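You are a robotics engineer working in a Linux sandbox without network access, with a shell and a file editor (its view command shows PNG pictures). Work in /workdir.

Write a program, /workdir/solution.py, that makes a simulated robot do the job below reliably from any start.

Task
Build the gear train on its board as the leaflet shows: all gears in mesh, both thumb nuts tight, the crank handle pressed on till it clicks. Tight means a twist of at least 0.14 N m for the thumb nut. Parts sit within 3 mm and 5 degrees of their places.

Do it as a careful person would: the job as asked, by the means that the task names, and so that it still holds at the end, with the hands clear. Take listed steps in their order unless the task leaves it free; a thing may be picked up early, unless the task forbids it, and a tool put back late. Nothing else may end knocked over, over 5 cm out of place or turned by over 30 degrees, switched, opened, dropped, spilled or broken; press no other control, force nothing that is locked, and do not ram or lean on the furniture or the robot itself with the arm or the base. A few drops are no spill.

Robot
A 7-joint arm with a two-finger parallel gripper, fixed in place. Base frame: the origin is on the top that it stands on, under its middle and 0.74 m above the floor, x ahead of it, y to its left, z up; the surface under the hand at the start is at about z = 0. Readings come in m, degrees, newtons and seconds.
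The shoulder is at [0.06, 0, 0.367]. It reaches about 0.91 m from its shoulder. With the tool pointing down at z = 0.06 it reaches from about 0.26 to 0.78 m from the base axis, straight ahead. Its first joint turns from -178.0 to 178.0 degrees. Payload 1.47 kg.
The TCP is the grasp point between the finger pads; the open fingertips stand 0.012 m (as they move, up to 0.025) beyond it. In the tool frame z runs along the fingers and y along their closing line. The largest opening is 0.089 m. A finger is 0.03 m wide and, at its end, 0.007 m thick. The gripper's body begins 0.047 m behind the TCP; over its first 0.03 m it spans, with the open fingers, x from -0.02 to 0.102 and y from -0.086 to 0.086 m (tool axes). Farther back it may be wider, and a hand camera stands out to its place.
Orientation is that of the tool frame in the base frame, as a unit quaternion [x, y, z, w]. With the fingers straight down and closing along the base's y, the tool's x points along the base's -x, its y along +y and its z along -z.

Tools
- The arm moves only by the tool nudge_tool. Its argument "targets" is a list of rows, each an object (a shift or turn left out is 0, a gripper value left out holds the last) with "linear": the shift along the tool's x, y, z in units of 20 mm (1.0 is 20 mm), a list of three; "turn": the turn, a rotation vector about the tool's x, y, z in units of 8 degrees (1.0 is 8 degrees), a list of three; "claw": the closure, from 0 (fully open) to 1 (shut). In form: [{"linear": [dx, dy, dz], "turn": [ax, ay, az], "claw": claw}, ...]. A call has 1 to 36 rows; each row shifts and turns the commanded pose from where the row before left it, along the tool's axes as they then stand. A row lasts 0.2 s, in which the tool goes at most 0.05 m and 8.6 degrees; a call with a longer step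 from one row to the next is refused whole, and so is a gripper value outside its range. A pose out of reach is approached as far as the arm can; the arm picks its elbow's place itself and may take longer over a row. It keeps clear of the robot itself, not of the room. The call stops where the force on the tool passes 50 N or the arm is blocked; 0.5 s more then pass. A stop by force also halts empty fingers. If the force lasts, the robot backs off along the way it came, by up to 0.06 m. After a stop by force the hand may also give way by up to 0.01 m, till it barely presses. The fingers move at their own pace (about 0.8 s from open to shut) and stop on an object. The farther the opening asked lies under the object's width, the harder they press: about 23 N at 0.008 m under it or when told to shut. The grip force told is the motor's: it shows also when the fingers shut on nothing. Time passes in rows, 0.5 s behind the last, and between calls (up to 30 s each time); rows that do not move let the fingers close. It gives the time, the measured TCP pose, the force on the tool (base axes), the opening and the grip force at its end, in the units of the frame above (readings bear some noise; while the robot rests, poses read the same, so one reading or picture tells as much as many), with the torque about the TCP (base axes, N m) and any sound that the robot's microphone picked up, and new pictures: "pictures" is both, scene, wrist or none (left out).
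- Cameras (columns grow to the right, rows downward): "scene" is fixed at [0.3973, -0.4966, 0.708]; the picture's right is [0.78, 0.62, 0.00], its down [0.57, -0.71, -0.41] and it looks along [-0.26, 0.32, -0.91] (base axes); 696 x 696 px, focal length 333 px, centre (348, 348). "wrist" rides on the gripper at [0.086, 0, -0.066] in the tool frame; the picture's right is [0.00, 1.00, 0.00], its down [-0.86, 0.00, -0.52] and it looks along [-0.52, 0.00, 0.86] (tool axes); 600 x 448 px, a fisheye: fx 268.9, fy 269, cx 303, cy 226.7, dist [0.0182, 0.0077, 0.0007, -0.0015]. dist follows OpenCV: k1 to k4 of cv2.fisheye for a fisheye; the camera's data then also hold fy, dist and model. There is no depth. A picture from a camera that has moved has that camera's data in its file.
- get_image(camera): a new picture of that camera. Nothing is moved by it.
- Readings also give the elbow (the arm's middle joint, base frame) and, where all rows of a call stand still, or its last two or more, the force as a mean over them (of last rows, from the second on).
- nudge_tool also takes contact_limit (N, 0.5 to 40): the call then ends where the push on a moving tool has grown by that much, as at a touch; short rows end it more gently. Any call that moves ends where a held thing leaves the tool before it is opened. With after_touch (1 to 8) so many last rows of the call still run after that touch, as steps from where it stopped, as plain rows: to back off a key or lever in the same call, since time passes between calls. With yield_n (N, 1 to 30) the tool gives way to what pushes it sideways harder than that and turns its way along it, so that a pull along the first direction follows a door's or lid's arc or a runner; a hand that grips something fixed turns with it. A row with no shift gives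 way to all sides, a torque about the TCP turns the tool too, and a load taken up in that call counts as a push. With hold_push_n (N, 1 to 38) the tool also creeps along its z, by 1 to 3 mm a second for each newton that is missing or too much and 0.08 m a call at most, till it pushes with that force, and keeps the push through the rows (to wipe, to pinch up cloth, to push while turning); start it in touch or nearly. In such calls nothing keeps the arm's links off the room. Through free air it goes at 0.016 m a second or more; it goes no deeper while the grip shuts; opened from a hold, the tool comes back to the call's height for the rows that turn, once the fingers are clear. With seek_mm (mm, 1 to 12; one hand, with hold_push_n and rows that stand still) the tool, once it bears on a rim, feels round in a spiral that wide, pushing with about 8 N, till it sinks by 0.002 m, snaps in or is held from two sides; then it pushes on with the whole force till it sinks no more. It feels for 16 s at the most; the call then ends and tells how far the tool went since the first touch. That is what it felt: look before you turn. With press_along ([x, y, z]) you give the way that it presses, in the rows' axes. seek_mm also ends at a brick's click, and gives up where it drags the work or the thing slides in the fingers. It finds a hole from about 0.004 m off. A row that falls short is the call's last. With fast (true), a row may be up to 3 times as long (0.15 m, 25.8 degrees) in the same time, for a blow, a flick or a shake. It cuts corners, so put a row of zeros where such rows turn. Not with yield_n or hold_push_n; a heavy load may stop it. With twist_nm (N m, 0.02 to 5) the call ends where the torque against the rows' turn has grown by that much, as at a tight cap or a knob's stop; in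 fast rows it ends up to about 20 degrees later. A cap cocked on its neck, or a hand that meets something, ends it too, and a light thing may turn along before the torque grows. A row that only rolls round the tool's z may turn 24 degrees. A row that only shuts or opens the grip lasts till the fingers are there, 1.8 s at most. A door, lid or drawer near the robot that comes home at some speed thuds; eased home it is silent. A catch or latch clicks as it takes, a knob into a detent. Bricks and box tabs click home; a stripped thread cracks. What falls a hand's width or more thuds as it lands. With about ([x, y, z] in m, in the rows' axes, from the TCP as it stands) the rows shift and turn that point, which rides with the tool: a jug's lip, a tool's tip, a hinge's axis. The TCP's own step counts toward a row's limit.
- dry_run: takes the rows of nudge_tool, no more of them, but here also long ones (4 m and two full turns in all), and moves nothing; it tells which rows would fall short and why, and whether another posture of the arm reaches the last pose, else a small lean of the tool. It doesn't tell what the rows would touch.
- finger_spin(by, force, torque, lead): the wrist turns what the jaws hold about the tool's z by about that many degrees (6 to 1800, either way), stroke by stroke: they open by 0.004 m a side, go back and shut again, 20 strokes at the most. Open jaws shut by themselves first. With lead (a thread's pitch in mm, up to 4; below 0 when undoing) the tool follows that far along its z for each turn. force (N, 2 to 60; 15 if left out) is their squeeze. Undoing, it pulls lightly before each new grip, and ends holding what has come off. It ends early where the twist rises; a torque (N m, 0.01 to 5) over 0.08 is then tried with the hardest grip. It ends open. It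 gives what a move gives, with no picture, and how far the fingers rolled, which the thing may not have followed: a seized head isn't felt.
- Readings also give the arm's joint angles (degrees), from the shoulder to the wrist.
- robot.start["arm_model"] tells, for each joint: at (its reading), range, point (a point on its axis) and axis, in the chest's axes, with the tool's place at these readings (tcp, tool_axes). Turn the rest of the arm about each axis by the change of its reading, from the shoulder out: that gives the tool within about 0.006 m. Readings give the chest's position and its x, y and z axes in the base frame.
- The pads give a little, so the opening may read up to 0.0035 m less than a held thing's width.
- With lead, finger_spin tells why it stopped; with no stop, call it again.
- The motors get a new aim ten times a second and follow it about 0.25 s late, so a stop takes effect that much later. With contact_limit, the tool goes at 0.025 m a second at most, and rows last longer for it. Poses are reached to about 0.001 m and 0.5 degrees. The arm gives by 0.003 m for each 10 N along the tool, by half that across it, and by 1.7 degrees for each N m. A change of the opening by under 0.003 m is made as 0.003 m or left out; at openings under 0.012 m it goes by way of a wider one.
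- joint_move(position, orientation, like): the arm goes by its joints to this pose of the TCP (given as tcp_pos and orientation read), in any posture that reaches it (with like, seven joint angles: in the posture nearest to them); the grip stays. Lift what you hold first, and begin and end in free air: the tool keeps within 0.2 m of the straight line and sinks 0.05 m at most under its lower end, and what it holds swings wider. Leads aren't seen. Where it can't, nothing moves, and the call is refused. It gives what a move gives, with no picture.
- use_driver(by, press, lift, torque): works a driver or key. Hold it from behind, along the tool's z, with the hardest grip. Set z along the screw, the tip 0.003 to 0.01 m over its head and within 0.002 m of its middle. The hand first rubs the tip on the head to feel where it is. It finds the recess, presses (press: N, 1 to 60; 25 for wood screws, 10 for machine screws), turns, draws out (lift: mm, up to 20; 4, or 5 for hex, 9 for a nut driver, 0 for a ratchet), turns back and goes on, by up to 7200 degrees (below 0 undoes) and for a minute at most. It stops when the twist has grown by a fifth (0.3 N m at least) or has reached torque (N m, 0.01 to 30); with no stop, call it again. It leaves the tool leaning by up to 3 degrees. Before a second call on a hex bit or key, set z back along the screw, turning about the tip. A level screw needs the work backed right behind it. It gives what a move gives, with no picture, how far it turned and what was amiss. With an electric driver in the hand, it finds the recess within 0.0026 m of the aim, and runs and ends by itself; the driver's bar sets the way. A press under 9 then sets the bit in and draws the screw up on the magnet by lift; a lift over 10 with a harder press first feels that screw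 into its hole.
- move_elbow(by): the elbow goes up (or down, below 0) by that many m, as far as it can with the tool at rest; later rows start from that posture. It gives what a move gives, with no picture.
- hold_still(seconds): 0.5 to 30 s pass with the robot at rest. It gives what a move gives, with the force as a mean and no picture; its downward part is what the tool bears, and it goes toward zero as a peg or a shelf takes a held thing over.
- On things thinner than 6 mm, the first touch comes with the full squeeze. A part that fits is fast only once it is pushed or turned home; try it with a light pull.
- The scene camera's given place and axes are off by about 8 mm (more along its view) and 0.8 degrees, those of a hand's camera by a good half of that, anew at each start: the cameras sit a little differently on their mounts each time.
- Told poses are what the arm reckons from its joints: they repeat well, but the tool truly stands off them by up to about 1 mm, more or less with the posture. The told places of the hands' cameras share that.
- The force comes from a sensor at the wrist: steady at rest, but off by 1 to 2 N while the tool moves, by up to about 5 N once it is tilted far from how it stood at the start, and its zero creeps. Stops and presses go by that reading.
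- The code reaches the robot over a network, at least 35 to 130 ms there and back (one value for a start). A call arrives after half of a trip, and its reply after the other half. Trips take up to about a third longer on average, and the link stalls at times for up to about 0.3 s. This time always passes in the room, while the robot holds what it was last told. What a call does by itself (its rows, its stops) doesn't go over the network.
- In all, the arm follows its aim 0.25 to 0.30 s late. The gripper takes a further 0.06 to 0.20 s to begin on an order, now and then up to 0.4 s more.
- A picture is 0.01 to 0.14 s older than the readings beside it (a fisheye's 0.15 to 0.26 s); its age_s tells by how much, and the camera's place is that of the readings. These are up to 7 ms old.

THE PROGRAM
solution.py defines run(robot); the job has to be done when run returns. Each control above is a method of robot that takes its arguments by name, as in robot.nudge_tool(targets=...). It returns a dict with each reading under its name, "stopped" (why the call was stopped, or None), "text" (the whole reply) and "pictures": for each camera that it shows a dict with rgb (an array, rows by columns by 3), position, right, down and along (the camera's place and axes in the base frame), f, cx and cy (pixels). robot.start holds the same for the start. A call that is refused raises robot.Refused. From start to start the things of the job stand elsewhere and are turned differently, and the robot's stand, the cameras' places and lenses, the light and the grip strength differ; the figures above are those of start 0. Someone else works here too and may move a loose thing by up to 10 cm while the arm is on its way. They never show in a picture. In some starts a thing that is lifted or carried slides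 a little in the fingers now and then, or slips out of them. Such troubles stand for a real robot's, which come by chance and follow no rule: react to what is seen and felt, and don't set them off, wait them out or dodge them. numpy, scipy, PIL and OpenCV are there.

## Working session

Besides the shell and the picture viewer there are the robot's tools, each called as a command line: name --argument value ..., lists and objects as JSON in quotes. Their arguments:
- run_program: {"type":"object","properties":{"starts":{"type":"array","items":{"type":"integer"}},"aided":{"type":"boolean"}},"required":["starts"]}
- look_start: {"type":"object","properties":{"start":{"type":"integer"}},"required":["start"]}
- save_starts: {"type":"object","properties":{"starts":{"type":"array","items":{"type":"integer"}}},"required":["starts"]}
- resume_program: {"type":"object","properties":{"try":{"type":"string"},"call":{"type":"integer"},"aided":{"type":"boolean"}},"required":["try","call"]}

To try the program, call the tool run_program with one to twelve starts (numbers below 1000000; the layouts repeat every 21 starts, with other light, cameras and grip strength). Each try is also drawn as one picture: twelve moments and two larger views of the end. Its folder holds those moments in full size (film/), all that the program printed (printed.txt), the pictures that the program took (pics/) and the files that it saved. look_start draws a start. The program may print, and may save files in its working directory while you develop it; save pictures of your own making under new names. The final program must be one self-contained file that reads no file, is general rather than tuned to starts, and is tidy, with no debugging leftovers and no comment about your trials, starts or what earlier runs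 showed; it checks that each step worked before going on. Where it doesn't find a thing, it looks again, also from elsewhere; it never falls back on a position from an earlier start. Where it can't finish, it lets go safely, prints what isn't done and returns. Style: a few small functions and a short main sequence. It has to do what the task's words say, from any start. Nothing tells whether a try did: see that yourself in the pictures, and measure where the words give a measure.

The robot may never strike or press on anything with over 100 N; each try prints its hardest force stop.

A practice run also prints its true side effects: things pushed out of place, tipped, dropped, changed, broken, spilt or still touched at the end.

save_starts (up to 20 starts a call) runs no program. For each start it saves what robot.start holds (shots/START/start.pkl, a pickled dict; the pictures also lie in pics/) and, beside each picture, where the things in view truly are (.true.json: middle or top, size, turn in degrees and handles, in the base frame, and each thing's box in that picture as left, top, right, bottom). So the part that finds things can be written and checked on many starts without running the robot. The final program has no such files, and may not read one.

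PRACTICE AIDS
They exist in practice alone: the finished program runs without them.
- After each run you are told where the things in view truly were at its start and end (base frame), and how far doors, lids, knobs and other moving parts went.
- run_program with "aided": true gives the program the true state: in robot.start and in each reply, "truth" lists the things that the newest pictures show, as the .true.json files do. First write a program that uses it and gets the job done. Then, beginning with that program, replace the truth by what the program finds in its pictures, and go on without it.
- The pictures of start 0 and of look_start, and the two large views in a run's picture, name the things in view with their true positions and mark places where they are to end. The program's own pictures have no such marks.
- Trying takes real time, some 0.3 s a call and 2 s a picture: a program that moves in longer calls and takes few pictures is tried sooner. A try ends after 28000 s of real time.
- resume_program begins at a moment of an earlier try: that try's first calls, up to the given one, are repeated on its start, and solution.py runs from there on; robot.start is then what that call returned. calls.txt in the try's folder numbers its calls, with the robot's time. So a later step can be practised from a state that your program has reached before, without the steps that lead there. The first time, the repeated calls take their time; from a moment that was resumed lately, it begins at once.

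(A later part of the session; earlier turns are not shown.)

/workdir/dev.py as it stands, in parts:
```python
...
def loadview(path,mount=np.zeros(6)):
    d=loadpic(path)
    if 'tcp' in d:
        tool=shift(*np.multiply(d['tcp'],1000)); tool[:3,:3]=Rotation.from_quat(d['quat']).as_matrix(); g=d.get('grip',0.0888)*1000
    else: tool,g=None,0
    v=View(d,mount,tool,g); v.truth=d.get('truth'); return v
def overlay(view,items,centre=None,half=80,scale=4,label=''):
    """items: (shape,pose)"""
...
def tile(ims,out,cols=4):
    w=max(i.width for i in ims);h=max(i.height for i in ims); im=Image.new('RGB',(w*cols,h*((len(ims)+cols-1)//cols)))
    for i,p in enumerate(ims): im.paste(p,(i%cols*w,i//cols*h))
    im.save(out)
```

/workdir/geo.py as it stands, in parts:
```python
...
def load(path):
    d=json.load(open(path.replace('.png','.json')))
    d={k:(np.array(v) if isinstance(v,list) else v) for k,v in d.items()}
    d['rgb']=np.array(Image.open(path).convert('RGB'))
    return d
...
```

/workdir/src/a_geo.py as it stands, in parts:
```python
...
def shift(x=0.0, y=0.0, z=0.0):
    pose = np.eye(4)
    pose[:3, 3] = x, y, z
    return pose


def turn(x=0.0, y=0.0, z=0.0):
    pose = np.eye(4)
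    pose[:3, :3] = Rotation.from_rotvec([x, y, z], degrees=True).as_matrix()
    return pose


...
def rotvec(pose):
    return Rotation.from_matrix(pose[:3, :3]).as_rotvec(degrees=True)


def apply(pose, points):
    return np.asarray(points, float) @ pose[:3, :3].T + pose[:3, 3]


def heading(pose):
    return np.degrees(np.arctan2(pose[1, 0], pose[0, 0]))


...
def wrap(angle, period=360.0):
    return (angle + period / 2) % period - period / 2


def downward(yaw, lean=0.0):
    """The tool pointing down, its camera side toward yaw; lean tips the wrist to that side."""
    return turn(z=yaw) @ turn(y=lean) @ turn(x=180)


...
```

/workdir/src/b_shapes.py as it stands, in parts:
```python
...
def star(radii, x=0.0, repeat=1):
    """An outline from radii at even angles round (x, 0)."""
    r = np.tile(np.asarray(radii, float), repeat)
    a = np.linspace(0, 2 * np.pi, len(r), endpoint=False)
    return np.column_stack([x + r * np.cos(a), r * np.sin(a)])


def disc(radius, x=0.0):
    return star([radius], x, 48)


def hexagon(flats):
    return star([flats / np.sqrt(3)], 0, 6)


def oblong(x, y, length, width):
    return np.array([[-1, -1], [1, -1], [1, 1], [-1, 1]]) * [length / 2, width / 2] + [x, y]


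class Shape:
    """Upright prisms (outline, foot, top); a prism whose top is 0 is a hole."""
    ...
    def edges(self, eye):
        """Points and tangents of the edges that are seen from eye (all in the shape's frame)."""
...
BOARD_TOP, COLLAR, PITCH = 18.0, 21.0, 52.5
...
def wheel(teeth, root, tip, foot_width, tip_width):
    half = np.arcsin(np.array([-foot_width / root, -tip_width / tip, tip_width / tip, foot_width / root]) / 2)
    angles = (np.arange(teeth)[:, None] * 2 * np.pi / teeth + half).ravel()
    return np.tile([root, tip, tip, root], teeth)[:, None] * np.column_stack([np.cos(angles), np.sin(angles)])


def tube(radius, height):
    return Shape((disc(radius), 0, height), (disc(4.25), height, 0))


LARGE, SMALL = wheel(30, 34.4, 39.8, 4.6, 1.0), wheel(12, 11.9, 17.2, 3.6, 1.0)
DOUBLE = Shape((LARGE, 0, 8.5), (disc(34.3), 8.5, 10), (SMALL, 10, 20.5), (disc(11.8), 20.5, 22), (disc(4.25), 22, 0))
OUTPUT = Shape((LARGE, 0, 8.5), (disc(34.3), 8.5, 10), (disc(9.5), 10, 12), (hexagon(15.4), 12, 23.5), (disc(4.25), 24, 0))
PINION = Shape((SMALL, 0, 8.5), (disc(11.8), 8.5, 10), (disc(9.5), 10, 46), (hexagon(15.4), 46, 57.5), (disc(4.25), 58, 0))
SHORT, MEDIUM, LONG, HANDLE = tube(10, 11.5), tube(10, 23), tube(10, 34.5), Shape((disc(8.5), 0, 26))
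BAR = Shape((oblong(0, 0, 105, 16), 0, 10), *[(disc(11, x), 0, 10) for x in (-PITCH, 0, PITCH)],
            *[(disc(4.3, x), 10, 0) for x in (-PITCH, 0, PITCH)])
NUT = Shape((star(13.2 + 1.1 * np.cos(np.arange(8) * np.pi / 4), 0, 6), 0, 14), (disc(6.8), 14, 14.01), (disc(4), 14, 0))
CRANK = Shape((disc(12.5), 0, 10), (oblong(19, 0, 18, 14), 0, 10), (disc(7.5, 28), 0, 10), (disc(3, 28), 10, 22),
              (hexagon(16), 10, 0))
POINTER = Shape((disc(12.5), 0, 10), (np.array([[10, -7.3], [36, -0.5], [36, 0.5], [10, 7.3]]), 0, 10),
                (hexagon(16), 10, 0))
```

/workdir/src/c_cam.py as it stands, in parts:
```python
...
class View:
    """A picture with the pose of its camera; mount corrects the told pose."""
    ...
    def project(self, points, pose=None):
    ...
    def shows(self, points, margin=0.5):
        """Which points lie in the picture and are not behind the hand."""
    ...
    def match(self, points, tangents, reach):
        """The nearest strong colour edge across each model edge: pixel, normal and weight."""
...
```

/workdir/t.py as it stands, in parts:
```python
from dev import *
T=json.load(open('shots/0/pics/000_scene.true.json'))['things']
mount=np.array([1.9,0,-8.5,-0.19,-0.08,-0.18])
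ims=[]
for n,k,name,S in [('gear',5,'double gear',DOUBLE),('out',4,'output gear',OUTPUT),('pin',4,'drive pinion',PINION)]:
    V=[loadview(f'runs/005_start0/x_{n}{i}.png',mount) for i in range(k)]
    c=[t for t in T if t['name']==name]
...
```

View /workdir/v/a.png

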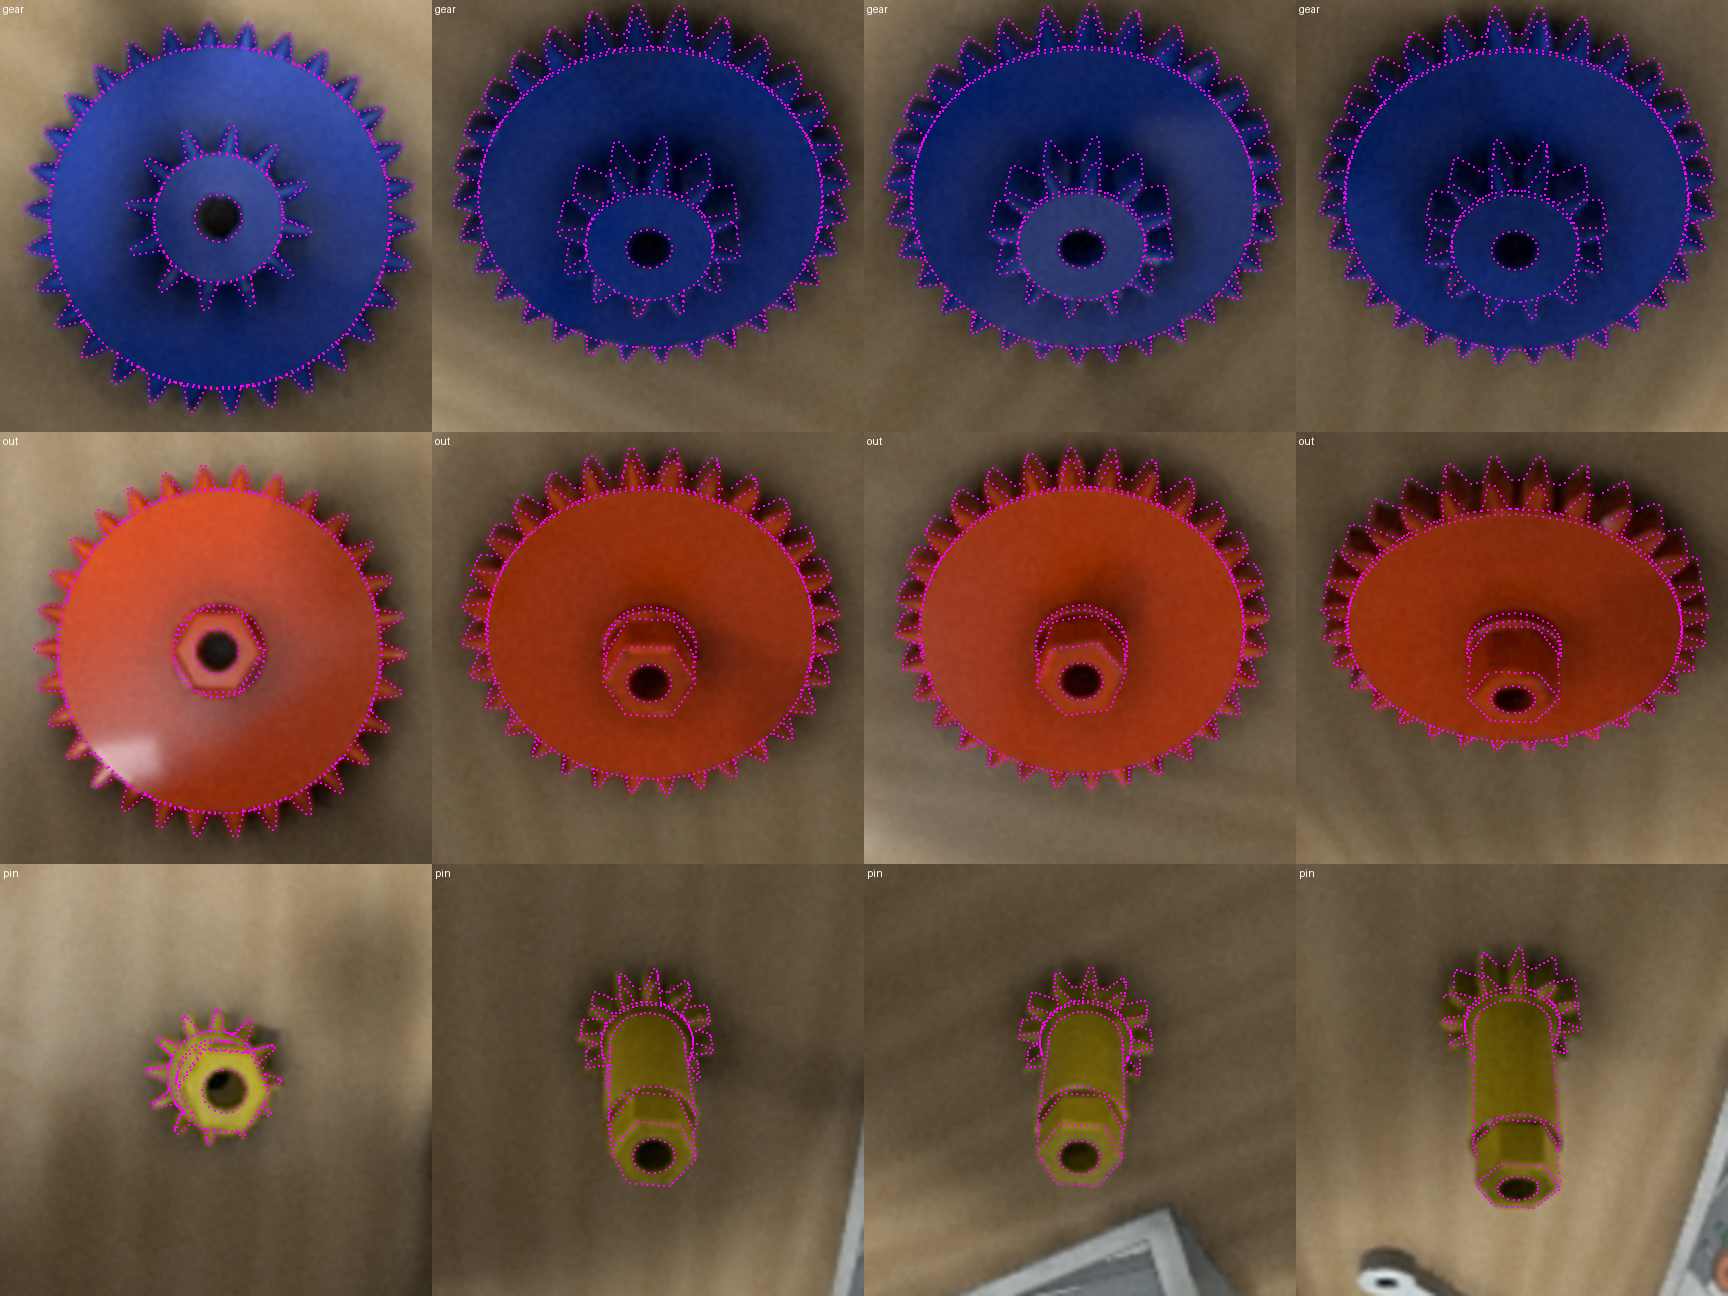

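```bash
cd /workdir; cat > dims.py <<'E'
from dev import *
def dims(V,make,p0,P,names,label=''):
    """joint fit of pose and dimensions by numeric derivative on nearest-edge residuals"""
    p=np.array(p0,float); x=np.zeros(4)
    from scipy.spatial import cKDTree
    for it in range(4):
        S=make(*p)
        pose=lambda x: shift(*x[:3])@P@turn(z=x[3])
        n=len(V)
        model=lambda x:[(v,v.pose@shift(x[4+2*i],x[5+2*i]),pose(x),S.edges) for i,v in enumerate(V)]
        x,q=fit(model,[2,2,1,5]+[.3]*(2*n),[4,3,2,1.5] if it==0 else [2,1.5]); 
        rowsA=[];rowsb=[];W=[]
        for i,(v,cam,th,ed) in enumerate(model(x)):
            eye=apply(inv(th),cam[:3,3]); pts,tan=S.edges(eye); pl=v.pose@inv(cam)@th
            ok=v.shows(apply(pl,pts)); pts,tan=pts[ok],tan[ok]
            uv,nr,w=v.match(apply(pl,pts),tan@pl[:3,:3].T,1.5)
            r=((v.project(apply(pl,pts))-uv)*nr).sum(1)
            J=[]
            for k in range(len(p)):
                pp=p.copy(); pp[k]+=0.05; S2=make(*pp); p2,t2=S2.edges(eye)
                d,j=cKDTree(np.c_[p2,t2*.5]).query(np.c_[pts,tan*.5]); e=p2[j]-pts; e-=tan*(e*tan).sum(1)[:,None]
                e[norm(e,axis=1)>0.09]=0
                J.append(((v.project(apply(pl,pts+e))-v.project(apply(pl,pts)))*nr).sum(1)/0.05)
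            for k in range(3):
                J.append(((v.project(apply(pl,pts+np.eye(3)[k]*.05))-v.project(apply(pl,pts)))*nr).sum(1)/0.05)
            rowsA.append(np.array(J).T);rowsb.append(r);W.append(w/(1+(r/.5)**2))
        A=np.vstack(rowsA);b=np.concatenate(rowsb);w=np.concatenate(W)
        d=-np.linalg.solve(A.T*w@A+0.5*np.eye(A.shape[1]),A.T@(w*b)); p+=d[:len(p)]; P=pose(x)
    print(label,dict(zip(names.split(),np.round(p,2).tolist())),'q',round(q,2),'pos',P[:3,3],heading(P))
    return make(*p),P
if __name__=='__main__':
    T=json.load(open('shots/0/pics/000_scene.true.json'))['things']
    mount=np.array([1.9,0,-8.5,-0.19,-0.08,-0.18])
    def get(n,k,name,off=0):
        V=[loadview(f'runs/005_start0/x_{n}{i}.png',mount) for i in range(k)]
        t=min([t for t in T if t['name']==name],key=lambda t:norm(V[0].project(np.multiply(t['centre'],1000))-[300,224]))
        return V,shift(t['centre'][0]*1000-1,t['centre'][1]*1000)@turn(z=t['yaw'])@shift(-off)
    ims=[]
    def run(n,k,name,make,p0,names,off=0):
        V,P=get(n,k,name,off); S,P=dims(V,make,p0,P,names,name)
        if n in('crank','ptr','handle','bar'):
            for v in V[:2]: ims.append(overlay(v,[(S,P)],half=40 if n!='bar' else 100,scale=5 if n!='bar' else 2,label=name))
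    run('gear',5,'double gear',lambda a,b,c,d,e,f,g,h,i:Shape((wheel(30,34.4,a,4.6,1),i,b),(disc(c),b,d),(wheel(12,11.9,e,3.6,1),d,f),(disc(g),f,22),(disc(h),22,0)),[39.8,8.5,34.3,10,17.2,20.5,11.8,4.25,0.2],'tip ztooth root zdisc tip2 ztooth2 root2 hole foot')
    run('out',4,'output gear',lambda a,b,c,d,e,f,g:Shape((LARGE,0,8.5),(disc(34.3),8.5,10),(disc(a),10,b),(hexagon(c),b,d),(disc(e),f,0)),[9.7,12,15.4,23.5,4.25,24,0],'collar zc AF zhex hole ztop _')
    run('pin',4,'drive pinion',lambda a,b,c,d,e,f,g:Shape((SMALL,0,g-1.5),(disc(11.8),g-1.5,g),(disc(a),g,b),(hexagon(c),b,d),(disc(e),f,0)),[10,46,15.4,57.5,4.25,58,10],'collar zc AF zhex hole ztop zw')
    run('crank',4,'hand crank',lambda a,b,c,d,e,f,g,h:Shape((disc(a),0,h),(oblong(19,0,18,b),0,h),(disc(c,d),0,h),(disc(e,d),h,f),(hexagon(g),h,0)),[12.5,14,7.5,28,3,22,16,10],'R w boss arm pin zpin AF h',11.5)
    run('ptr',5,'output pointer',lambda a,b,c,g,h:Shape((disc(a),0,h),(np.array([[10,-b],[c,-.5],[c,.5],[10,b]]),0,h),(hexagon(g),h,0)),[12.5,7.3,36,16,10],'R hw len AF h',11.75)
    run('bar',2,'bridge bar',lambda a,b,c,h:Shape((oblong(0,0,105,a),0,h),*[(disc(b,x),0,h) for x in(-PITCH,0,PITCH)],*[(disc(c,x),h,0) for x in(-PITCH,0,PITCH)]),[16,11,4.3,10],'w R hole h')
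    run('handle',4,'thumb nut',lambda a,b,c,d:Shape((star(a+b*np.cos(np.arange(8)*np.pi/4),0,6),0,14),(disc(c),14,14.01),(disc(d),14,0)),[13.2,1.1,6.8,4],'R amp brass hole')
    run('handle',4,'medium spacer',lambda a,b,c:Shape((disc(a),0,b),(disc(c),b,0)),[10,23,4.25],'R h hole')
    run('handle',4,'short spacer',lambda a,b,c:Shape((disc(a),0,b),(disc(c),b,0)),[10,11.5,4.25],'R h hole')
    tile(ims,'v/a.png',4)
E
python dims.py
```

```text
double gear {'tip': 39.59, 'ztooth': 8.8, 'root': 34.46, 'zdisc': 9.43, 'tip2': 17.07, 'ztooth2': 21.75, 'root2': 11.94, 'hole': 4.01, 'foot': 0.87} q 0.72 pos [376.74 309.53  -1.11] -38.231964937464014
output gear {'collar': 9.8, 'zc': 11.88, 'AF': 15.24, 'zhex': 22.31, 'hole': 3.91, 'ztop': 23.72, '_': 0.0} q 0.68 pos [332.15 170.34  -0.66] 109.21616507535605
drive pinion {'collar': 9.93, 'zc': 47.08, 'AF': 15.61, 'zhex': 56.7, 'hole': 3.94, 'ztop': 57.96, 'zw': 10.73} q 0.63 pos [409.    70.19  -0.88] -123.81681557859372
hand crank {'R': 12.36, 'w': 13.96, 'boss': 7.79, 'arm': 27.99, 'pin': 3.41, 'zpin': 20.25, 'AF': 16.0, 'h': 9.46} q 0.78 pos [ 169.76 -629.66   -1.17] -138.40664803997612
output pointer {'R': 12.43, 'hw': 7.16, 'len': 37.34, 'AF': 15.86, 'h': 9.13} q 0.88 pos [ 407.27 -463.29   -0.85] 86.92924972480513
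bridge bar {'w': 15.92, 'R': 10.93, 'hole': 4.34, 'h': 9.06} q 0.9 pos [ 396.43 -104.42    0.46] -54.03460901129115
thumb nut {'R': 13.23, 'amp': 1.01, 'brass': 6.64, 'hole': 4.17} q 0.77 pos [ 343.81 -464.76   -1.44] 66.0690007059657
medium spacer {'R': 9.9, 'h': 22.01, 'hole': 4.21} q 0.86 pos [ 325.75 -409.87   -1.08] -155.14397142342997
short spacer {'R': 9.97, 'h': 10.85, 'hole': 4.27} q 0.87 pos [ 329.79 -344.78   -1.25] -9.090177645084562
```

View /workdir/v/a.png

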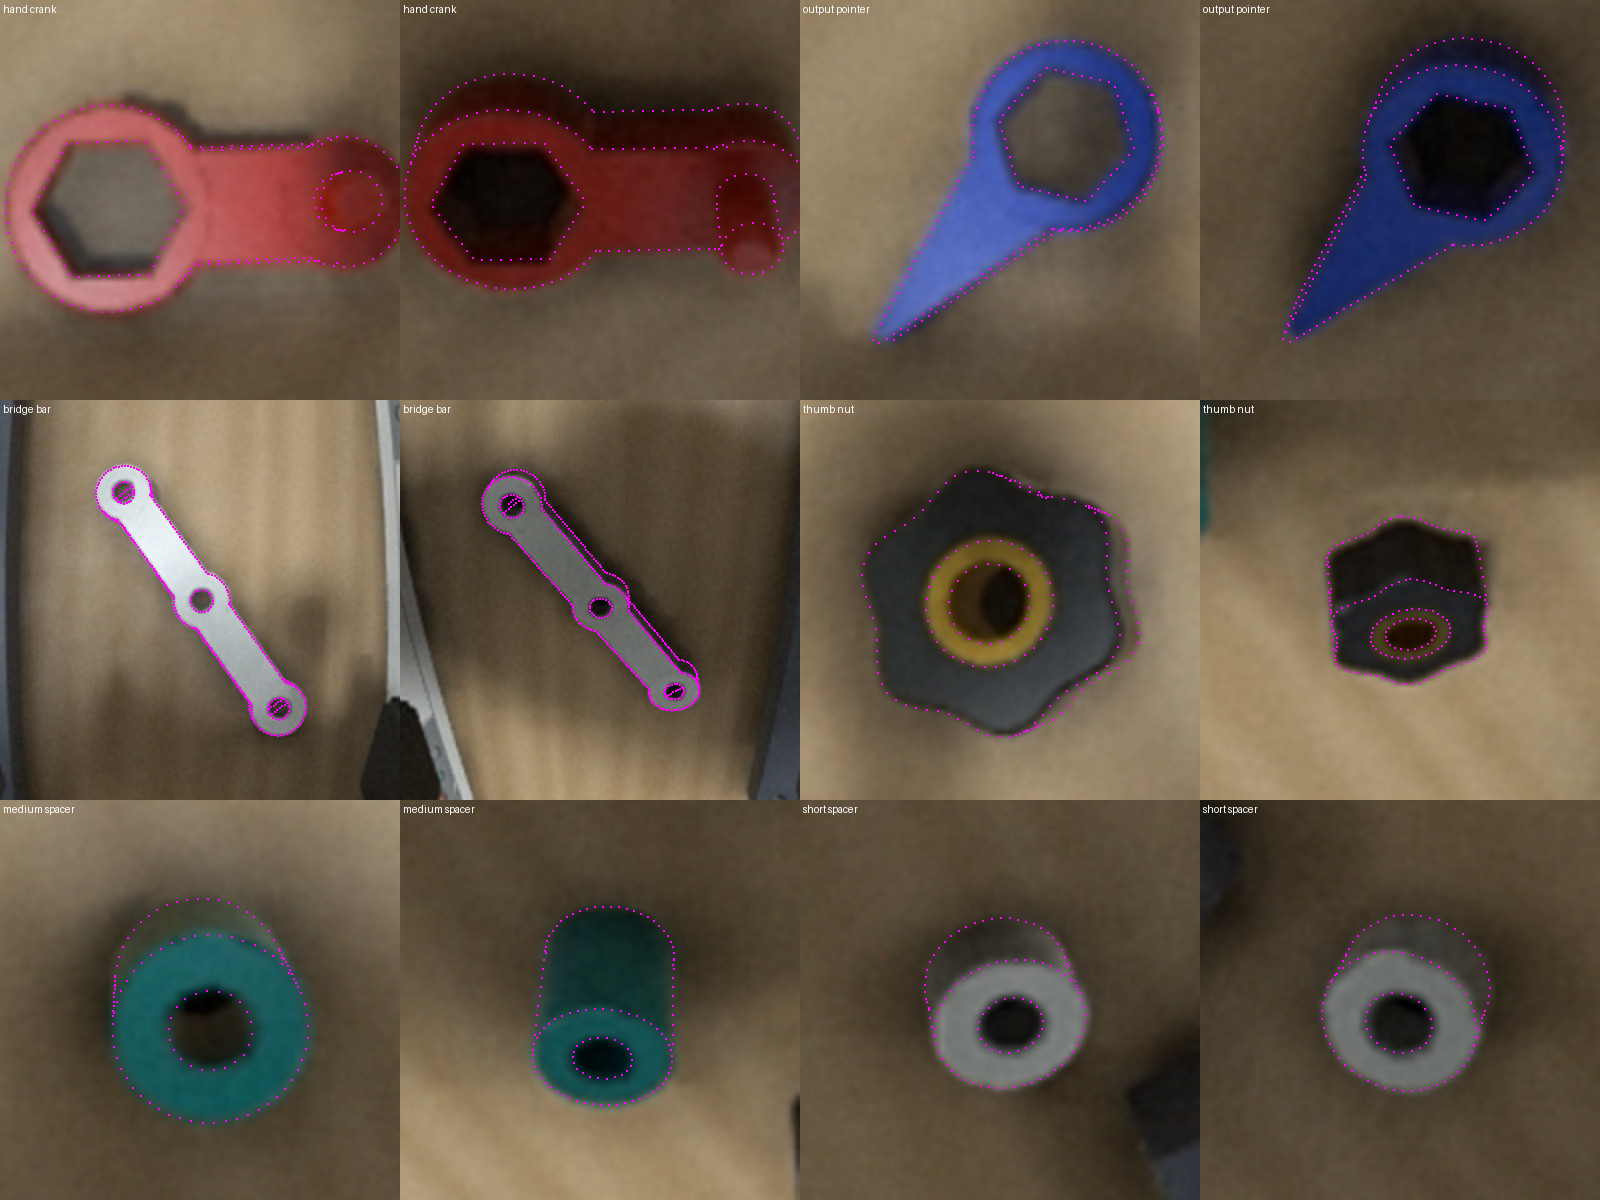

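```bash
cd /workdir; python - <<'E'
s=open('src/b_shapes.py').read()
i=s.index('def tube(')
s=s[:i]+'''def tube(radius, height):
    return Shape((disc(radius), 0, height), (disc(4.25), height, 0))


LARGE, SMALL = wheel(30, 34.4, 39.7, 4.6, 1.0), wheel(12, 11.9, 17.1, 3.6, 1.0)
DOUBLE = Shape((LARGE, 0.5, 9), (disc(34.3), 9, 10), (SMALL, 10, 21), (disc(11.8), 21, 22), (disc(4.05), 22, 0))
OUTPUT = Shape((LARGE, 0.5, 9), (disc(34.3), 9, 10), (disc(9.9), 10, 12), (hexagon(15.5), 12, 23), (disc(4.05), 24, 0))
PINION = Shape((SMALL, 0.5, 10), (disc(11.8), 10, 11), (disc(10), 11, 47), (hexagon(15.5), 47, 57),
               (disc(4.05), 58, 0))
SHORT, MEDIUM, LONG, HANDLE = tube(10, 11.5), tube(10, 23), tube(10, 34.5), Shape((disc(8.5), 0, 26))
BAR = Shape(*[(oblong(x, 0, 40, 16), 0, 9.6) for x in (-PITCH / 2, PITCH / 2)],
            *[(disc(11, x), 0, 9.6) for x in (-PITCH, 0, PITCH)], *[(disc(4.3, x), 9.6, 0) for x in (-PITCH, 0, PITCH)])
NUT = Shape((star(13.2 + np.cos(np.arange(8) * np.pi / 4), 0, 6), 0, 14), (disc(6.7), 14, 0), (disc(4.1), 14, 0))
CRANK = Shape((disc(12.4), 0, 9.8), (oblong(19.5, 0, 17, 14), 0, 9.8), (disc(7.7, 28), 0, 9.8), (disc(3.2, 28), 9.8, 21),
              (hexagon(16), 9.8, 0))
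POINTER = Shape((disc(12.4), 0, 9.6), (np.array([[10, -7.2], [37, -0.5], [37, 0.5], [10, 7.2]]), 0, 9.6),
                (hexagon(16), 9.6, 0))
'''
open('src/b_shapes.py','w').write(s)
E
cat > src/d_arm.py <<'E'


# ---------------------------------------------------------------- the arm

SHOULDER = np.array([60.0, 0.0, 367.0])
LIMITS = np.array([[-165, -110, -165, 33, -168, -88, -166], [165, 112, 165, 176, 168, 170, 166]])


def polar(pose):
    """Distance and direction of a pose from the arm's first axis."""
    x, y = pose[:2, 3] - SHOULDER[:2]
    return np.hypot(x, y), np.degrees(np.arctan2(y, x))


def postures(pose):
    """All joint angles that reach a pose, at steps of the last joint."""
    def about(axis, angles):
        return Rotation.from_rotvec(np.multiply.outer(angles, np.eye(3)[axis])).as_matrix()

    upper, fore = np.array([52.5, 0, 293.0]), np.array([77.5, 0, 342.5])
    q7 = np.radians(np.arange(-166, 166.1, 1.0))
    wrist = pose[:3, :3] @ np.diag([-1, -1, 1]) @ about(2, -q7)
    v = (SHOULDER - pose[:3, 3]) @ wrist + [-76, 0, 247]
    cosine = ((v ** 2).sum(1) - upper @ upper - fore @ fore) / (2 * norm(upper) * norm(fore))
    q4 = np.arccos(np.clip(cosine, -1, 1)) + np.arctan2(*upper[::2]) + np.arctan2(*fore[::2])
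    u = about(1, -q4) @ -upper - fore * [-1, 1, 1]
    sine, found = -v[:, 1] / u[:, 0], []
    for q5 in (np.arcsin(np.clip(sine, -1, 1)), np.pi - np.arcsin(np.clip(sine, -1, 1))):
        q6 = np.arctan2(u[:, 0] * np.cos(q5), u[:, 2]) - np.arctan2(v[:, 0], v[:, 2])
        m = wrist @ about(1, -q6) @ about(2, -q5) @ about(1, -q4)
        for s in (1, -1):
            q = [np.arctan2(s * m[:, 1, 2], s * m[:, 0, 2]), s * np.arccos(np.clip(m[:, 2, 2], -1, 1)),
                 np.arctan2(s * m[:, 2, 1], -s * m[:, 2, 0]), q4, q5, q6, q7]
            found.append(wrap(np.degrees(np.column_stack(q)))[(abs(cosine) < 1) & (abs(sine) < 1)])
    found = np.vstack(found)
    return found[((found >= LIMITS[0]) & (found <= LIMITS[1])).all(1)]


def between(start, end, step=45.0, angle=8.0):
    """Poses on the straight way from start to end."""
    way, spin = end[:3, 3] - start[:3, 3], rotvec(inv(start) @ end)
    count = int(max(norm(way) / step, norm(spin) / angle) + 0.999) or 1
    return [shift(*way * i / count) @ start @ turn(*spin * i / count) for i in range(1, count + 1)]


class Arm:
    """The robot with its latest readings; goal is the pose that it was last told."""

    def __init__(self, robot):
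        self.robot, self.mount = robot, np.zeros(6)
        self.read(robot.start)
        self.goal = self.pose

    def read(self, reply):
        self.reply, self.stopped = reply, reply["stopped"]
        self.pose = shift(*np.multiply(reply["tcp_pos"], 1000))
        self.pose[:3, :3] = Rotation.from_quat(reply["orientation"]).as_matrix()
        self.opening, self.joints = 1000 * reply["grip_width"], np.array(reply["joint angles"])
        self.force = np.array(reply["wrist_force"])

    def follow(self, poses, opening=None, **options):
        """Runs through the poses, a row each; tells whether it got to the end."""
        rows = []
        for pose in poses:
            step, self.goal = inv(self.goal) @ pose, pose
            rows.append({"linear": (step[:3, 3] / 20).tolist(), "turn": (rotvec(step) / 8).tolist()})
        if opening is not None:
            rows[0]["claw"] = float(np.clip(1 - opening / 89, 0, 1))
        for i in range(0, len(rows), 36):
            self.read(self.robot.nudge_tool(targets=rows[i:i + 36], **options))
            if self.stopped:
                self.goal = self.pose
                return False
        return True

    def move(self, pose, step=45.0, **options):
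        return self.follow(between(self.goal, pose, step), **options)

    def grip(self, opening):
        self.follow([self.goal], opening)

    def look(self):
        self.follow([self.goal] * 2, pictures="wrist")
        return View(self.reply["pictures"]["wrist"], self.mount, self.pose, self.opening)

    def swing(self, pose, joints):
        """Goes to a pose in another posture."""
        self.read(self.robot.joint_move(position=(pose[:3, 3] / 1000).tolist(), like=joints.tolist(),
                                        orientation=Rotation.from_matrix(pose[:3, :3]).as_quat().tolist()))
        self.goal = self.pose if self.stopped else pose
E
cat > devlog.py <<'E'


# ---------------------------------------------------------------- DEV ONLY
import json as _json, time as _time
from PIL import Image as _Image
np.set_printoptions(precision=2, suppress=True, linewidth=200)
def say(arm, tag=''):
    r = arm.reply
    extra = [l for l in r['text'].split('\n') if l.split(':')[0] not in ('time_s','tcp_pos','orientation','wrist_force','wrist_torque','grip_width','finger_force','joint angles','elbow','chest position','chest axes') and not l.startswith('joints allow') and 'picture' not in l]
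    e = inv(arm.goal) @ arm.pose
    print(tag, 't', r['time_s'], 'p', arm.pose[:3, 3], 'e', e[:3, 3], 'F', r['wrist_force'], 'T', r['wrist_torque'], 'w', round(arm.opening, 1), r['finger_force'], 'q', np.round(arm.joints).astype(int).tolist(), '|', ' / '.join(extra))
def keep(view, tag, truth=None):
    c = {k: (v.tolist() if hasattr(v, 'tolist') else v) for k, v in view.lens.items() if k != 'rgb'}
    _Image.fromarray(view.lens['rgb']).save(f'x_{tag}.png')
    if view.tool is not None:
        c['tcp'] = (view.tool[:3, 3] / 1000).tolist(); c['quat'] = Rotation.from_matrix(view.tool[:3, :3]).as_quat().tolist(); c['grip'] = view.opening / 1000
    c['truth'] = truth; c['pose'] = view.pose.tolist()
    _json.dump(c, open(f'x_{tag}.json', 'w'))
E
cat > mk.sh <<'E'
#!/bin/bash
# mk.sh [extra files]: builds solution.py from src/ plus the extra (dev) files
cd /workdir; cat src/*.py "$@" > solution.py; python -m py_compile solution.py && wc -l solution.py
E
chmod +x mk.sh
cat > e1.py <<'E'
def run(robot):
    arm=Arm(robot)
    def at(r,az,z,rel=0): return shift(60+r*np.cos(np.radians(az)),r*np.sin(np.radians(az)),z)@downward(az+rel)
    def dry(poses):
        g=arm.goal; rows=[]
        for p in poses:
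            s=inv(g)@p; g=p; rows.append({"linear": (s[:3, 3] / 20).tolist(), "turn": (rotvec(s) / 8).tolist()})
        print('   DRY',robot.dry_run(targets=rows)['text'][:300].replace('\n',' / '))
    arm.move(shift(0,0,250-arm.goal[2,3])@arm.goal)
    arm.follow([at(260,-60,250,0)][:0]+between(arm.goal,at(300,-50,250,-90))+between(at(300,-50,250,-90),at(260,20,250,0))); say(arm,'home')
    for rel,j5 in ((0,0),(0,30),(0,60),(0,90),(90,60),(90,-60),(90,120),(90,-120)):
        P=at(260,20,250,rel); Q=postures(P); q=Q[(abs(Q[:,4]-j5)+0.2*abs(Q[:,2])+0.2*abs(Q[:,0])).argmin()]
        try: arm.swing(P,q)
        except robot.Refused as e: print('refused',e); continue
        say(arm,f'swing {rel} {j5} {np.round(q)}')
        for r,z in ((200,200),(180,140),(160,140),(150,135),(260,250)):
            dry([at(r,20,z,rel)]) if r==150 else None
            arm.move(at(r,20,z,rel),20); say(arm,f'   r{r}')
    P=at(260,20,250,0); Q=postures(P); arm.swing(P,Q[(abs(Q[:,4])+0.2*abs(Q[:,2])).argmin()]); say(arm,'plain')
    for by in (-0.03,-0.05,-0.05,0.2):
        arm.read(robot.move_elbow(by=by)); say(arm,f'elbow {by}')
E
./mk.sh devlog.py e1.py
```

```text
411 solution.py
```

run_program --starts '[8]'

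```text
start 8: the program ran to its end; ended at 79 s after 45 calls; force stops 0; side effects: none; picture: runs/008_start8/film.png
truly, at the start (base frame, m): drive pinion middle [0.354, 0.119, 0.029], turned -178.0 degrees; double gear middle [0.459, 0.275, 0.011], turned 9.0 degrees; double gear middle [0.234, 0.057, 0.011], turned -40.0 degrees; double gear middle [0.167, 0.228, 0.011], turned 103.0 degrees; output gear middle [0.395, 0.016, 0.012], turned -7.0 degrees; short spacer middle [0.216, -0.471, 0.006], turned -119.0 degrees; short spacer middle [0.445, -0.203, 0.006], turned -150.0 degrees; medium spacer middle [0.167, -0.218, 0.012], turned 174.0 degrees; medium spacer middle [0.27, -0.462, 0.012], turned 158.0 degrees; long spacer middle [0.126, -0.274, 0.017], turned -19.0 degrees; bridge bar middle [0.375, -0.235, 0.005], turned -60.0 degrees; hand crank middle [0.465, -0.566, 0.011], turned 86.0 degrees; output pointer middle [0.131, -0.618, 0.005], turned -131.0 degrees; thumb nut middle [0.428, -0.333, 0.007], turned -91.0 degrees; thumb nut middle [0.271, -0.625, 0.007], turned -67.0 degrees; crank handle middle [0.382, -0.446, 0.009], turned 83.0 degrees
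truly, at the end (base frame, m): drive pinion middle [0.354, 0.119, 0.029], turned -178.0 degrees; double gear middle [0.459, 0.275, 0.011], turned 9.0 degrees; double gear middle [0.234, 0.057, 0.011], turned -40.0 degrees; double gear middle [0.167, 0.228, 0.011], turned 103.0 degrees; output gear middle [0.395, 0.016, 0.012], turned -7.0 degrees; short spacer middle [0.216, -0.471, 0.006], turned -119.0 degrees; short spacer middle [0.445, -0.203, 0.006], turned -150.0 degrees; medium spacer middle [0.167, -0.218, 0.012], turned 174.0 degrees; medium spacer middle [0.27, -0.462, 0.012], turned 158.0 degrees; long spacer middle [0.126, -0.274, 0.017], turned -19.0 degrees; bridge bar middle [0.375, -0.235, 0.005], turned -60.0 degrees; hand crank middle [0.465, -0.566, 0.011], turned 86.0 degrees; output pointer middle [0.131, -0.618, 0.005], turned -131.0 degrees; thumb nut middle [0.428, -0.333, 0.007], turned -91.0 degrees; thumb nut middle [0.271, -0.625, 0.007], turned -67.0 degrees; crank handle middle [0.382, -0.446, 0.009], turned 83.0 degrees
2, -0.01] w 88.9 0.1 q [65, -115, -91, 181, -90, 116, -44] | out of reach, approached as far as the arm can: row 1 (row 1: joint 2, 4 at its end (1 is at the shoulder); short by 0.01 m and 0.0 degrees)
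   r260 t 52.0 p [325.   97.1 254.8] e [ 0.61 22.23 -4.8 ] F [0.3, -0.1, -0.4] T [0.02, 0.03, 0.0] w 88.9 0.0 q [103, -92, -62, 152, -65, 105, -33] | 
swing 90 120 [-54.  68. 112. 145. 120. -84. 164.] t 60.0 p [304.4  88.8 249.9] e [-0.15  0.03  0.1 ] F [0.2, -0.1, 0.2] T [0.01, 0.03, 0.0] w 88.9 0.0 q [-56, 63, 111, 144, 122, -80, 160] | 
   r200 t 61.5 p [247.6  68.7 199.7] e [ 0.39 -0.22  0.3 ] F [0.2, 0.0, 0.0] T [0.0, 0.04, 0.01] w 88.9 0.2 q [-68, 49, 114, 158, 127, -60, 159] | 
   r180 t 62.9 p [229.3  61.5 140.2] e [-0.11  0.12 -0.2 ] F [0.1, -0.3, 0.2] T [0.04, 0.02, 0.01] w 88.9 0.1 q [-68, 30, 106, 164, 129, -38, 156] | 
   r160 t 64.8 p [210.3  54.4 139.7] e [-0.29 -0.16  0.3 ] F [0.6, 0.3, 0.0] T [-0.05, 0.07, 0.0] w 88.9 0.1 q [-98, 12, 128, 162, 158, -27, 120] | 
   DRY would fall short: row 1 (row 1: the arm would meet the robot's body; short by 0.01 m and 0.0 degrees; no clear posture reaches the last pose from here; it does with the tool turned by [-5.0, 14.0, 0.0] degrees about the base axes)
   r150 t 65.8 p [209.   53.9 139.5] e [-0.31  8.45 -4.5 ] F [-0.1, 0.2, 0.1] T [-0.03, -0.01, 0.01] w 88.9 0.0 q [-99, 12, 129, 163, 158, -27, 120] | out of reach, approached as far as the arm can: row 1 (row 1: the arm would meet the robot's body; short by 0.01 m and 0.0 degrees)
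   r260 t 68.0 p [312.7  92.4 255.1] e [ 0.4   9.06 -5.1 ] F [-0.1, 0.0, -0.1] T [0.0, -0.02, 0.0] w 88.9 0.0 q [-77, 18, 109, 135, 159, -53, 116] | 
refused it found no way there; nothing moved
plain t 72.8 p [304.4  88.5 249.5] e [-0.07  0.43  0.5 ] F [0.1, 0.1, -0.2] T [-0.02, 0.01, 0.0] w 88.9 0.1 q [20, -39, 0, 164, 0, 55, 0] | 
elbow -0.03 t 74.2 p [304.9  88.8 249.7] e [0.5  0.32 0.3 ] F [0.0, 0.2, 0.1] T [-0.02, -0.01, 0.0] w 88.9 0.0 q [54, -46, -35, 162, -28, 61, 23] | 
elbow -0.05 t 75.9 p [304.1  89.  249.6] e [-0.18 -0.15  0.4 ] F [0.2, 0.1, 0.1] T [-0.02, 0.02, 0.0] w 88.9 0.0 q [59, -48, -39, 162, -32, 63, 27] | 
elbow -0.05 t 77.5 p [304.1  89.  249.6] e [-0.18 -0.15  0.4 ] F [0.0, -0.1, -0.2] T [0.01, -0.01, 0.0] w 88.9 0.1 q [60, -49, -40, 162, -33, 63, 27] | 
elbow 0.2 t 78.9 p [304.1  88.8 249.4] e [-0.25  0.04  0.6 ] F [0.1, 0.2, 0.1] T [-0.03, 0.01, 0.0] w 88.9 0.0 q [29, -39, -9, 164, -7, 55, 6] | out of reach, approached as far as the arm can: row 1
```

```bash
cd /workdir; sed -E 's/ F \[.*\] w [0-9.]+ [0-9.]+//' runs/008_start8/printed.txt | cut -c1-230 | head -48
```

```text
home t 6.9 p [304.5  89.2 249.9] e [ 0.26 -0.2   0.1 ] q [26, -39, -6, 164, -4, 55, 4] | 
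swing 0 0 [ 20. -39.   0. 163.   0.  55.   0.] t 7.9 p [304.4  89.1 249.9] e [ 0.13 -0.14  0.1 ] q [20, -39, 0, 164, 0, 55, 0] | 
   r200 t 9.3 p [248.2  69.1 199.9] e [ 0.48 -0.56  0.1 ] q [20, -52, 0, 178, 0, 53, 0] | 
   r180 t 11.9 p [229.   61.7 139.9] e [-0.09 -0.18  0.1 ] q [62, -73, -74, 181, -74, 73, 42] | 
   r160 t 12.7 p [229.   61.8 140.2] e [19.94 -0.27 -0.2 ] q [61, -73, -73, 181, -74, 73, 42] | out of reach, approached as far as the arm can: row 1 (row 1: joint 4 at its end (1 is at the shoulder); short by 0.02 m and 0.0 degre
   DRY would fall short: row 1 (row 1: joint 4 at its end (1 is at the shoulder); short by 0.011 m and 0.0 degrees; another posture of the arm reaches the last pose)
   r150 t 13.7 p [229.1  61.7 140.2] e [30.   -0.14 -5.2 ] q [61, -73, -73, 181, -74, 73, 42] | out of reach, approached as far as the arm can: row 1 (row 1: joint 4 at its end (1 is at the shoulder); short by 0.011 m and 0.0 degr
   r260 t 15.9 p [333.   99.5 255.4] e [30.57 -0.13 -5.4 ] q [89, -66, -60, 153, -53, 81, 45] | 
swing 0 30 [-17. -47.  37. 162.  30.  62. -25.] t 18.9 p [303.9  88.6 249.6] e [-0.51  0.16  0.4 ] q [-17, -47, 37, 162, 30, 62, -25] | 
   r200 t 20.3 p [248.1  68.7 200.1] e [ 0.25 -0.22 -0.1 ] q [-6, -58, 35, 177, 34, 60, -24] | 
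   r180 t 23.5 p [228.9  61.8 139.9] e [-0.15 -0.31  0.1 ] q [61, -72, -73, 181, -73, 72, 42] | 
   r160 t 24.4 p [229.2  61.8 140.2] e [20.13 -0.2  -0.2 ] q [61, -72, -72, 181, -73, 72, 42] | out of reach, approached as far as the arm can: row 1 (row 1: joint 4 at its end (1 is at the shoulder); short by 0.02 m and 0.0 degre
   DRY would fall short: row 1 (row 1: joint 4 at its end (1 is at the shoulder); short by 0.011 m and 0.0 degrees; another posture of the arm reaches the last pose)
   r150 t 25.3 p [229.2  61.8 140.2] e [30.13 -0.2  -5.2 ] q [61, -72, -72, 181, -73, 72, 42] | out of reach, approached as far as the arm can: row 1 (row 1: joint 4 at its end (1 is at the shoulder); short by 0.011 m and 0.0 degr
   r260 t 27.6 p [332.9  99.4 256.1] e [30.44 -0.07 -6.1 ] q [88, -65, -60, 153, -52, 80, 45] | 
refused it found no way there; nothing moved
swing 0 90 [ -69. -110.   58.  155.   69.  122.  -64.] t 33.8 p [303.8  88.3 250.1] e [-0.7   0.41 -0.1 ] q [-65, -104, 59, 155, 67, 116, -62] | 
   r200 t 35.0 p [269.2  75.7 218.7] e [ 22.47   0.42 -18.7 ] q [-54, -107, 63, 165, 68, 113, -59] | out of reach, approached as far as the arm can: row 3 (row 3: the arm would meet the robot's body; short by 0.01 m and 0.0 degree
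   r180 t 35.9 p [269.4  76.  218.9] e [ 42.77   0.2  -78.9 ] q [-54, -107, 63, 165, 68, 113, -59] | out of reach, approached as far as the arm can: row 1 (row 1: the arm would meet the robot's body; short by 0.016 m and 0.0 degre
   r160 t 36.7 p [269.4  75.9 218.9] e [ 62.73   0.3  -78.9 ] q [-54, -107, 63, 165, 68, 113, -59] | out of reach, approached as far as the arm can: row 1 (row 1: the arm would meet the robot's body; short by 0.02 m and 0.0 degree
   DRY would fall short: row 1 (row 1: the arm would meet the robot's body; short by 0.011 m and 0.0 degrees; another posture of the arm reaches the last pose)
   r150 t 37.6 p [269.4  76.  218.9] e [ 72.77   0.2  -83.9 ] q [-54, -107, 63, 165, 68, 113, -59] | out of reach, approached as far as the arm can: row 1 (row 1: the arm would meet the robot's body; short by 0.011 m and 0.0 degre
   r260 t 39.9 p [372.9 113.7 334.6] e [ 72.92   0.18 -84.6 ] q [-73, -82, 55, 135, 58, 108, -56] | 
refused it found no way there; nothing moved
swing 90 -60 [ 93. -84. -60. 157. -60.  96. -37.] t 44.3 p [304.1  88.9 249.7] e [ 0.05 -0.22  0.3 ] q [90, -80, -59, 158, -58, 92, -39] | 
   r200 t 45.8 p [247.7  68.8 200.5] e [ 0.45 -0.09 -0.5 ] q [75, -88, -62, 172, -62, 91, -42] | 
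   r180 t 47.2 p [228.8  62.4 140.3] e [ 0.9  -0.04 -0.3 ] q [65, -86, -80, 180, -80, 86, -44] | 
   r160 t 48.8 p [221.7  58.9 140.6] e [ 0.04 12.09 -0.6 ] q [65, -114, -90, 181, -90, 114, -44] | out of reach, approached as far as the arm can: row 1 (row 1: joint 2, 4 at its end (1 is at the shoulder); short by 0.012 m and 0.
   DRY would fall short: row 1 (row 1: joint 2, 4 at its end (1 is at the shoulder); short by 0.01 m and 0.0 degrees; another posture of the arm reaches the last pose)
   r150 t 49.7 p [220.6  58.7 139.3] e [ 0.23 20.99 -4.3 ] q [65, -115, -91, 181, -90, 116, -44] | out of reach, approached as far as the arm can: row 1 (row 1: joint 2, 4 at its end (1 is at the shoulder); short by 0.01 m and 0.0
   r260 t 52.0 p [325.   97.1 254.8] e [ 0.61 22.23 -4.8 ] q [103, -92, -62, 152, -65, 105, -33] | 
swing 90 120 [-54.  68. 112. 145. 120. -84. 164.] t 60.0 p [304.4  88.8 249.9] e [-0.15  0.03  0.1 ] q [-56, 63, 111, 144, 122, -80, 160] | 
   r200 t 61.5 p [247.6  68.7 199.7] e [ 0.39 -0.22  0.3 ] q [-68, 49, 114, 158, 127, -60, 159] | 
   r180 t 62.9 p [229.3  61.5 140.2] e [-0.11  0.12 -0.2 ] q [-68, 30, 106, 164, 129, -38, 156] | 
   r160 t 64.8 p [210.3  54.4 139.7] e [-0.29 -0.16  0.3 ] q [-98, 12, 128, 162, 158, -27, 120] | 
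   DRY would fall short: row 1 (row 1: the arm would meet the robot's body; short by 0.01 m and 0.0 degrees; no clear posture reaches the last pose from here; it does with the tool turned by [-5.0, 14.0, 0.0] degrees about the bas
   r150 t 65.8 p [209.   53.9 139.5] e [-0.31  8.45 -4.5 ] q [-99, 12, 129, 163, 158, -27, 120] | out of reach, approached as far as the arm can: row 1 (row 1: the arm would meet the robot's body; short by 0.01 m and 0.0 degrees)
   r260 t 68.0 p [312.7  92.4 255.1] e [ 0.4   9.06 -5.1 ] q [-77, 18, 109, 135, 159, -53, 116] | 
refused it found no way there; nothing moved
plain t 72.8 p [304.4  88.5 249.5] e [-0.07  0.43  0.5 ] q [20, -39, 0, 164, 0, 55, 0] | 
elbow -0.03 t 74.2 p [304.9  88.8 249.7] e [0.5  0.32 0.3 ] q [54, -46, -35, 162, -28, 61, 23] | 
elbow -0.05 t 75.9 p [304.1  89.  249.6] e [-0.18 -0.15  0.4 ] q [59, -48, -39, 162, -32, 63, 27] | 
elbow -0.05 t 77.5 p [304.1  89.  249.6] e [-0.18 -0.15  0.4 ] q [60, -49, -40, 162, -33, 63, 27] | 
elbow 0.2 t 78.9 p [304.1  88.8 249.4] e [-0.25  0.04  0.6 ] q [29, -39, -9, 164, -7, 55, 6] | out of reach, approached as far as the arm can: row 1
```

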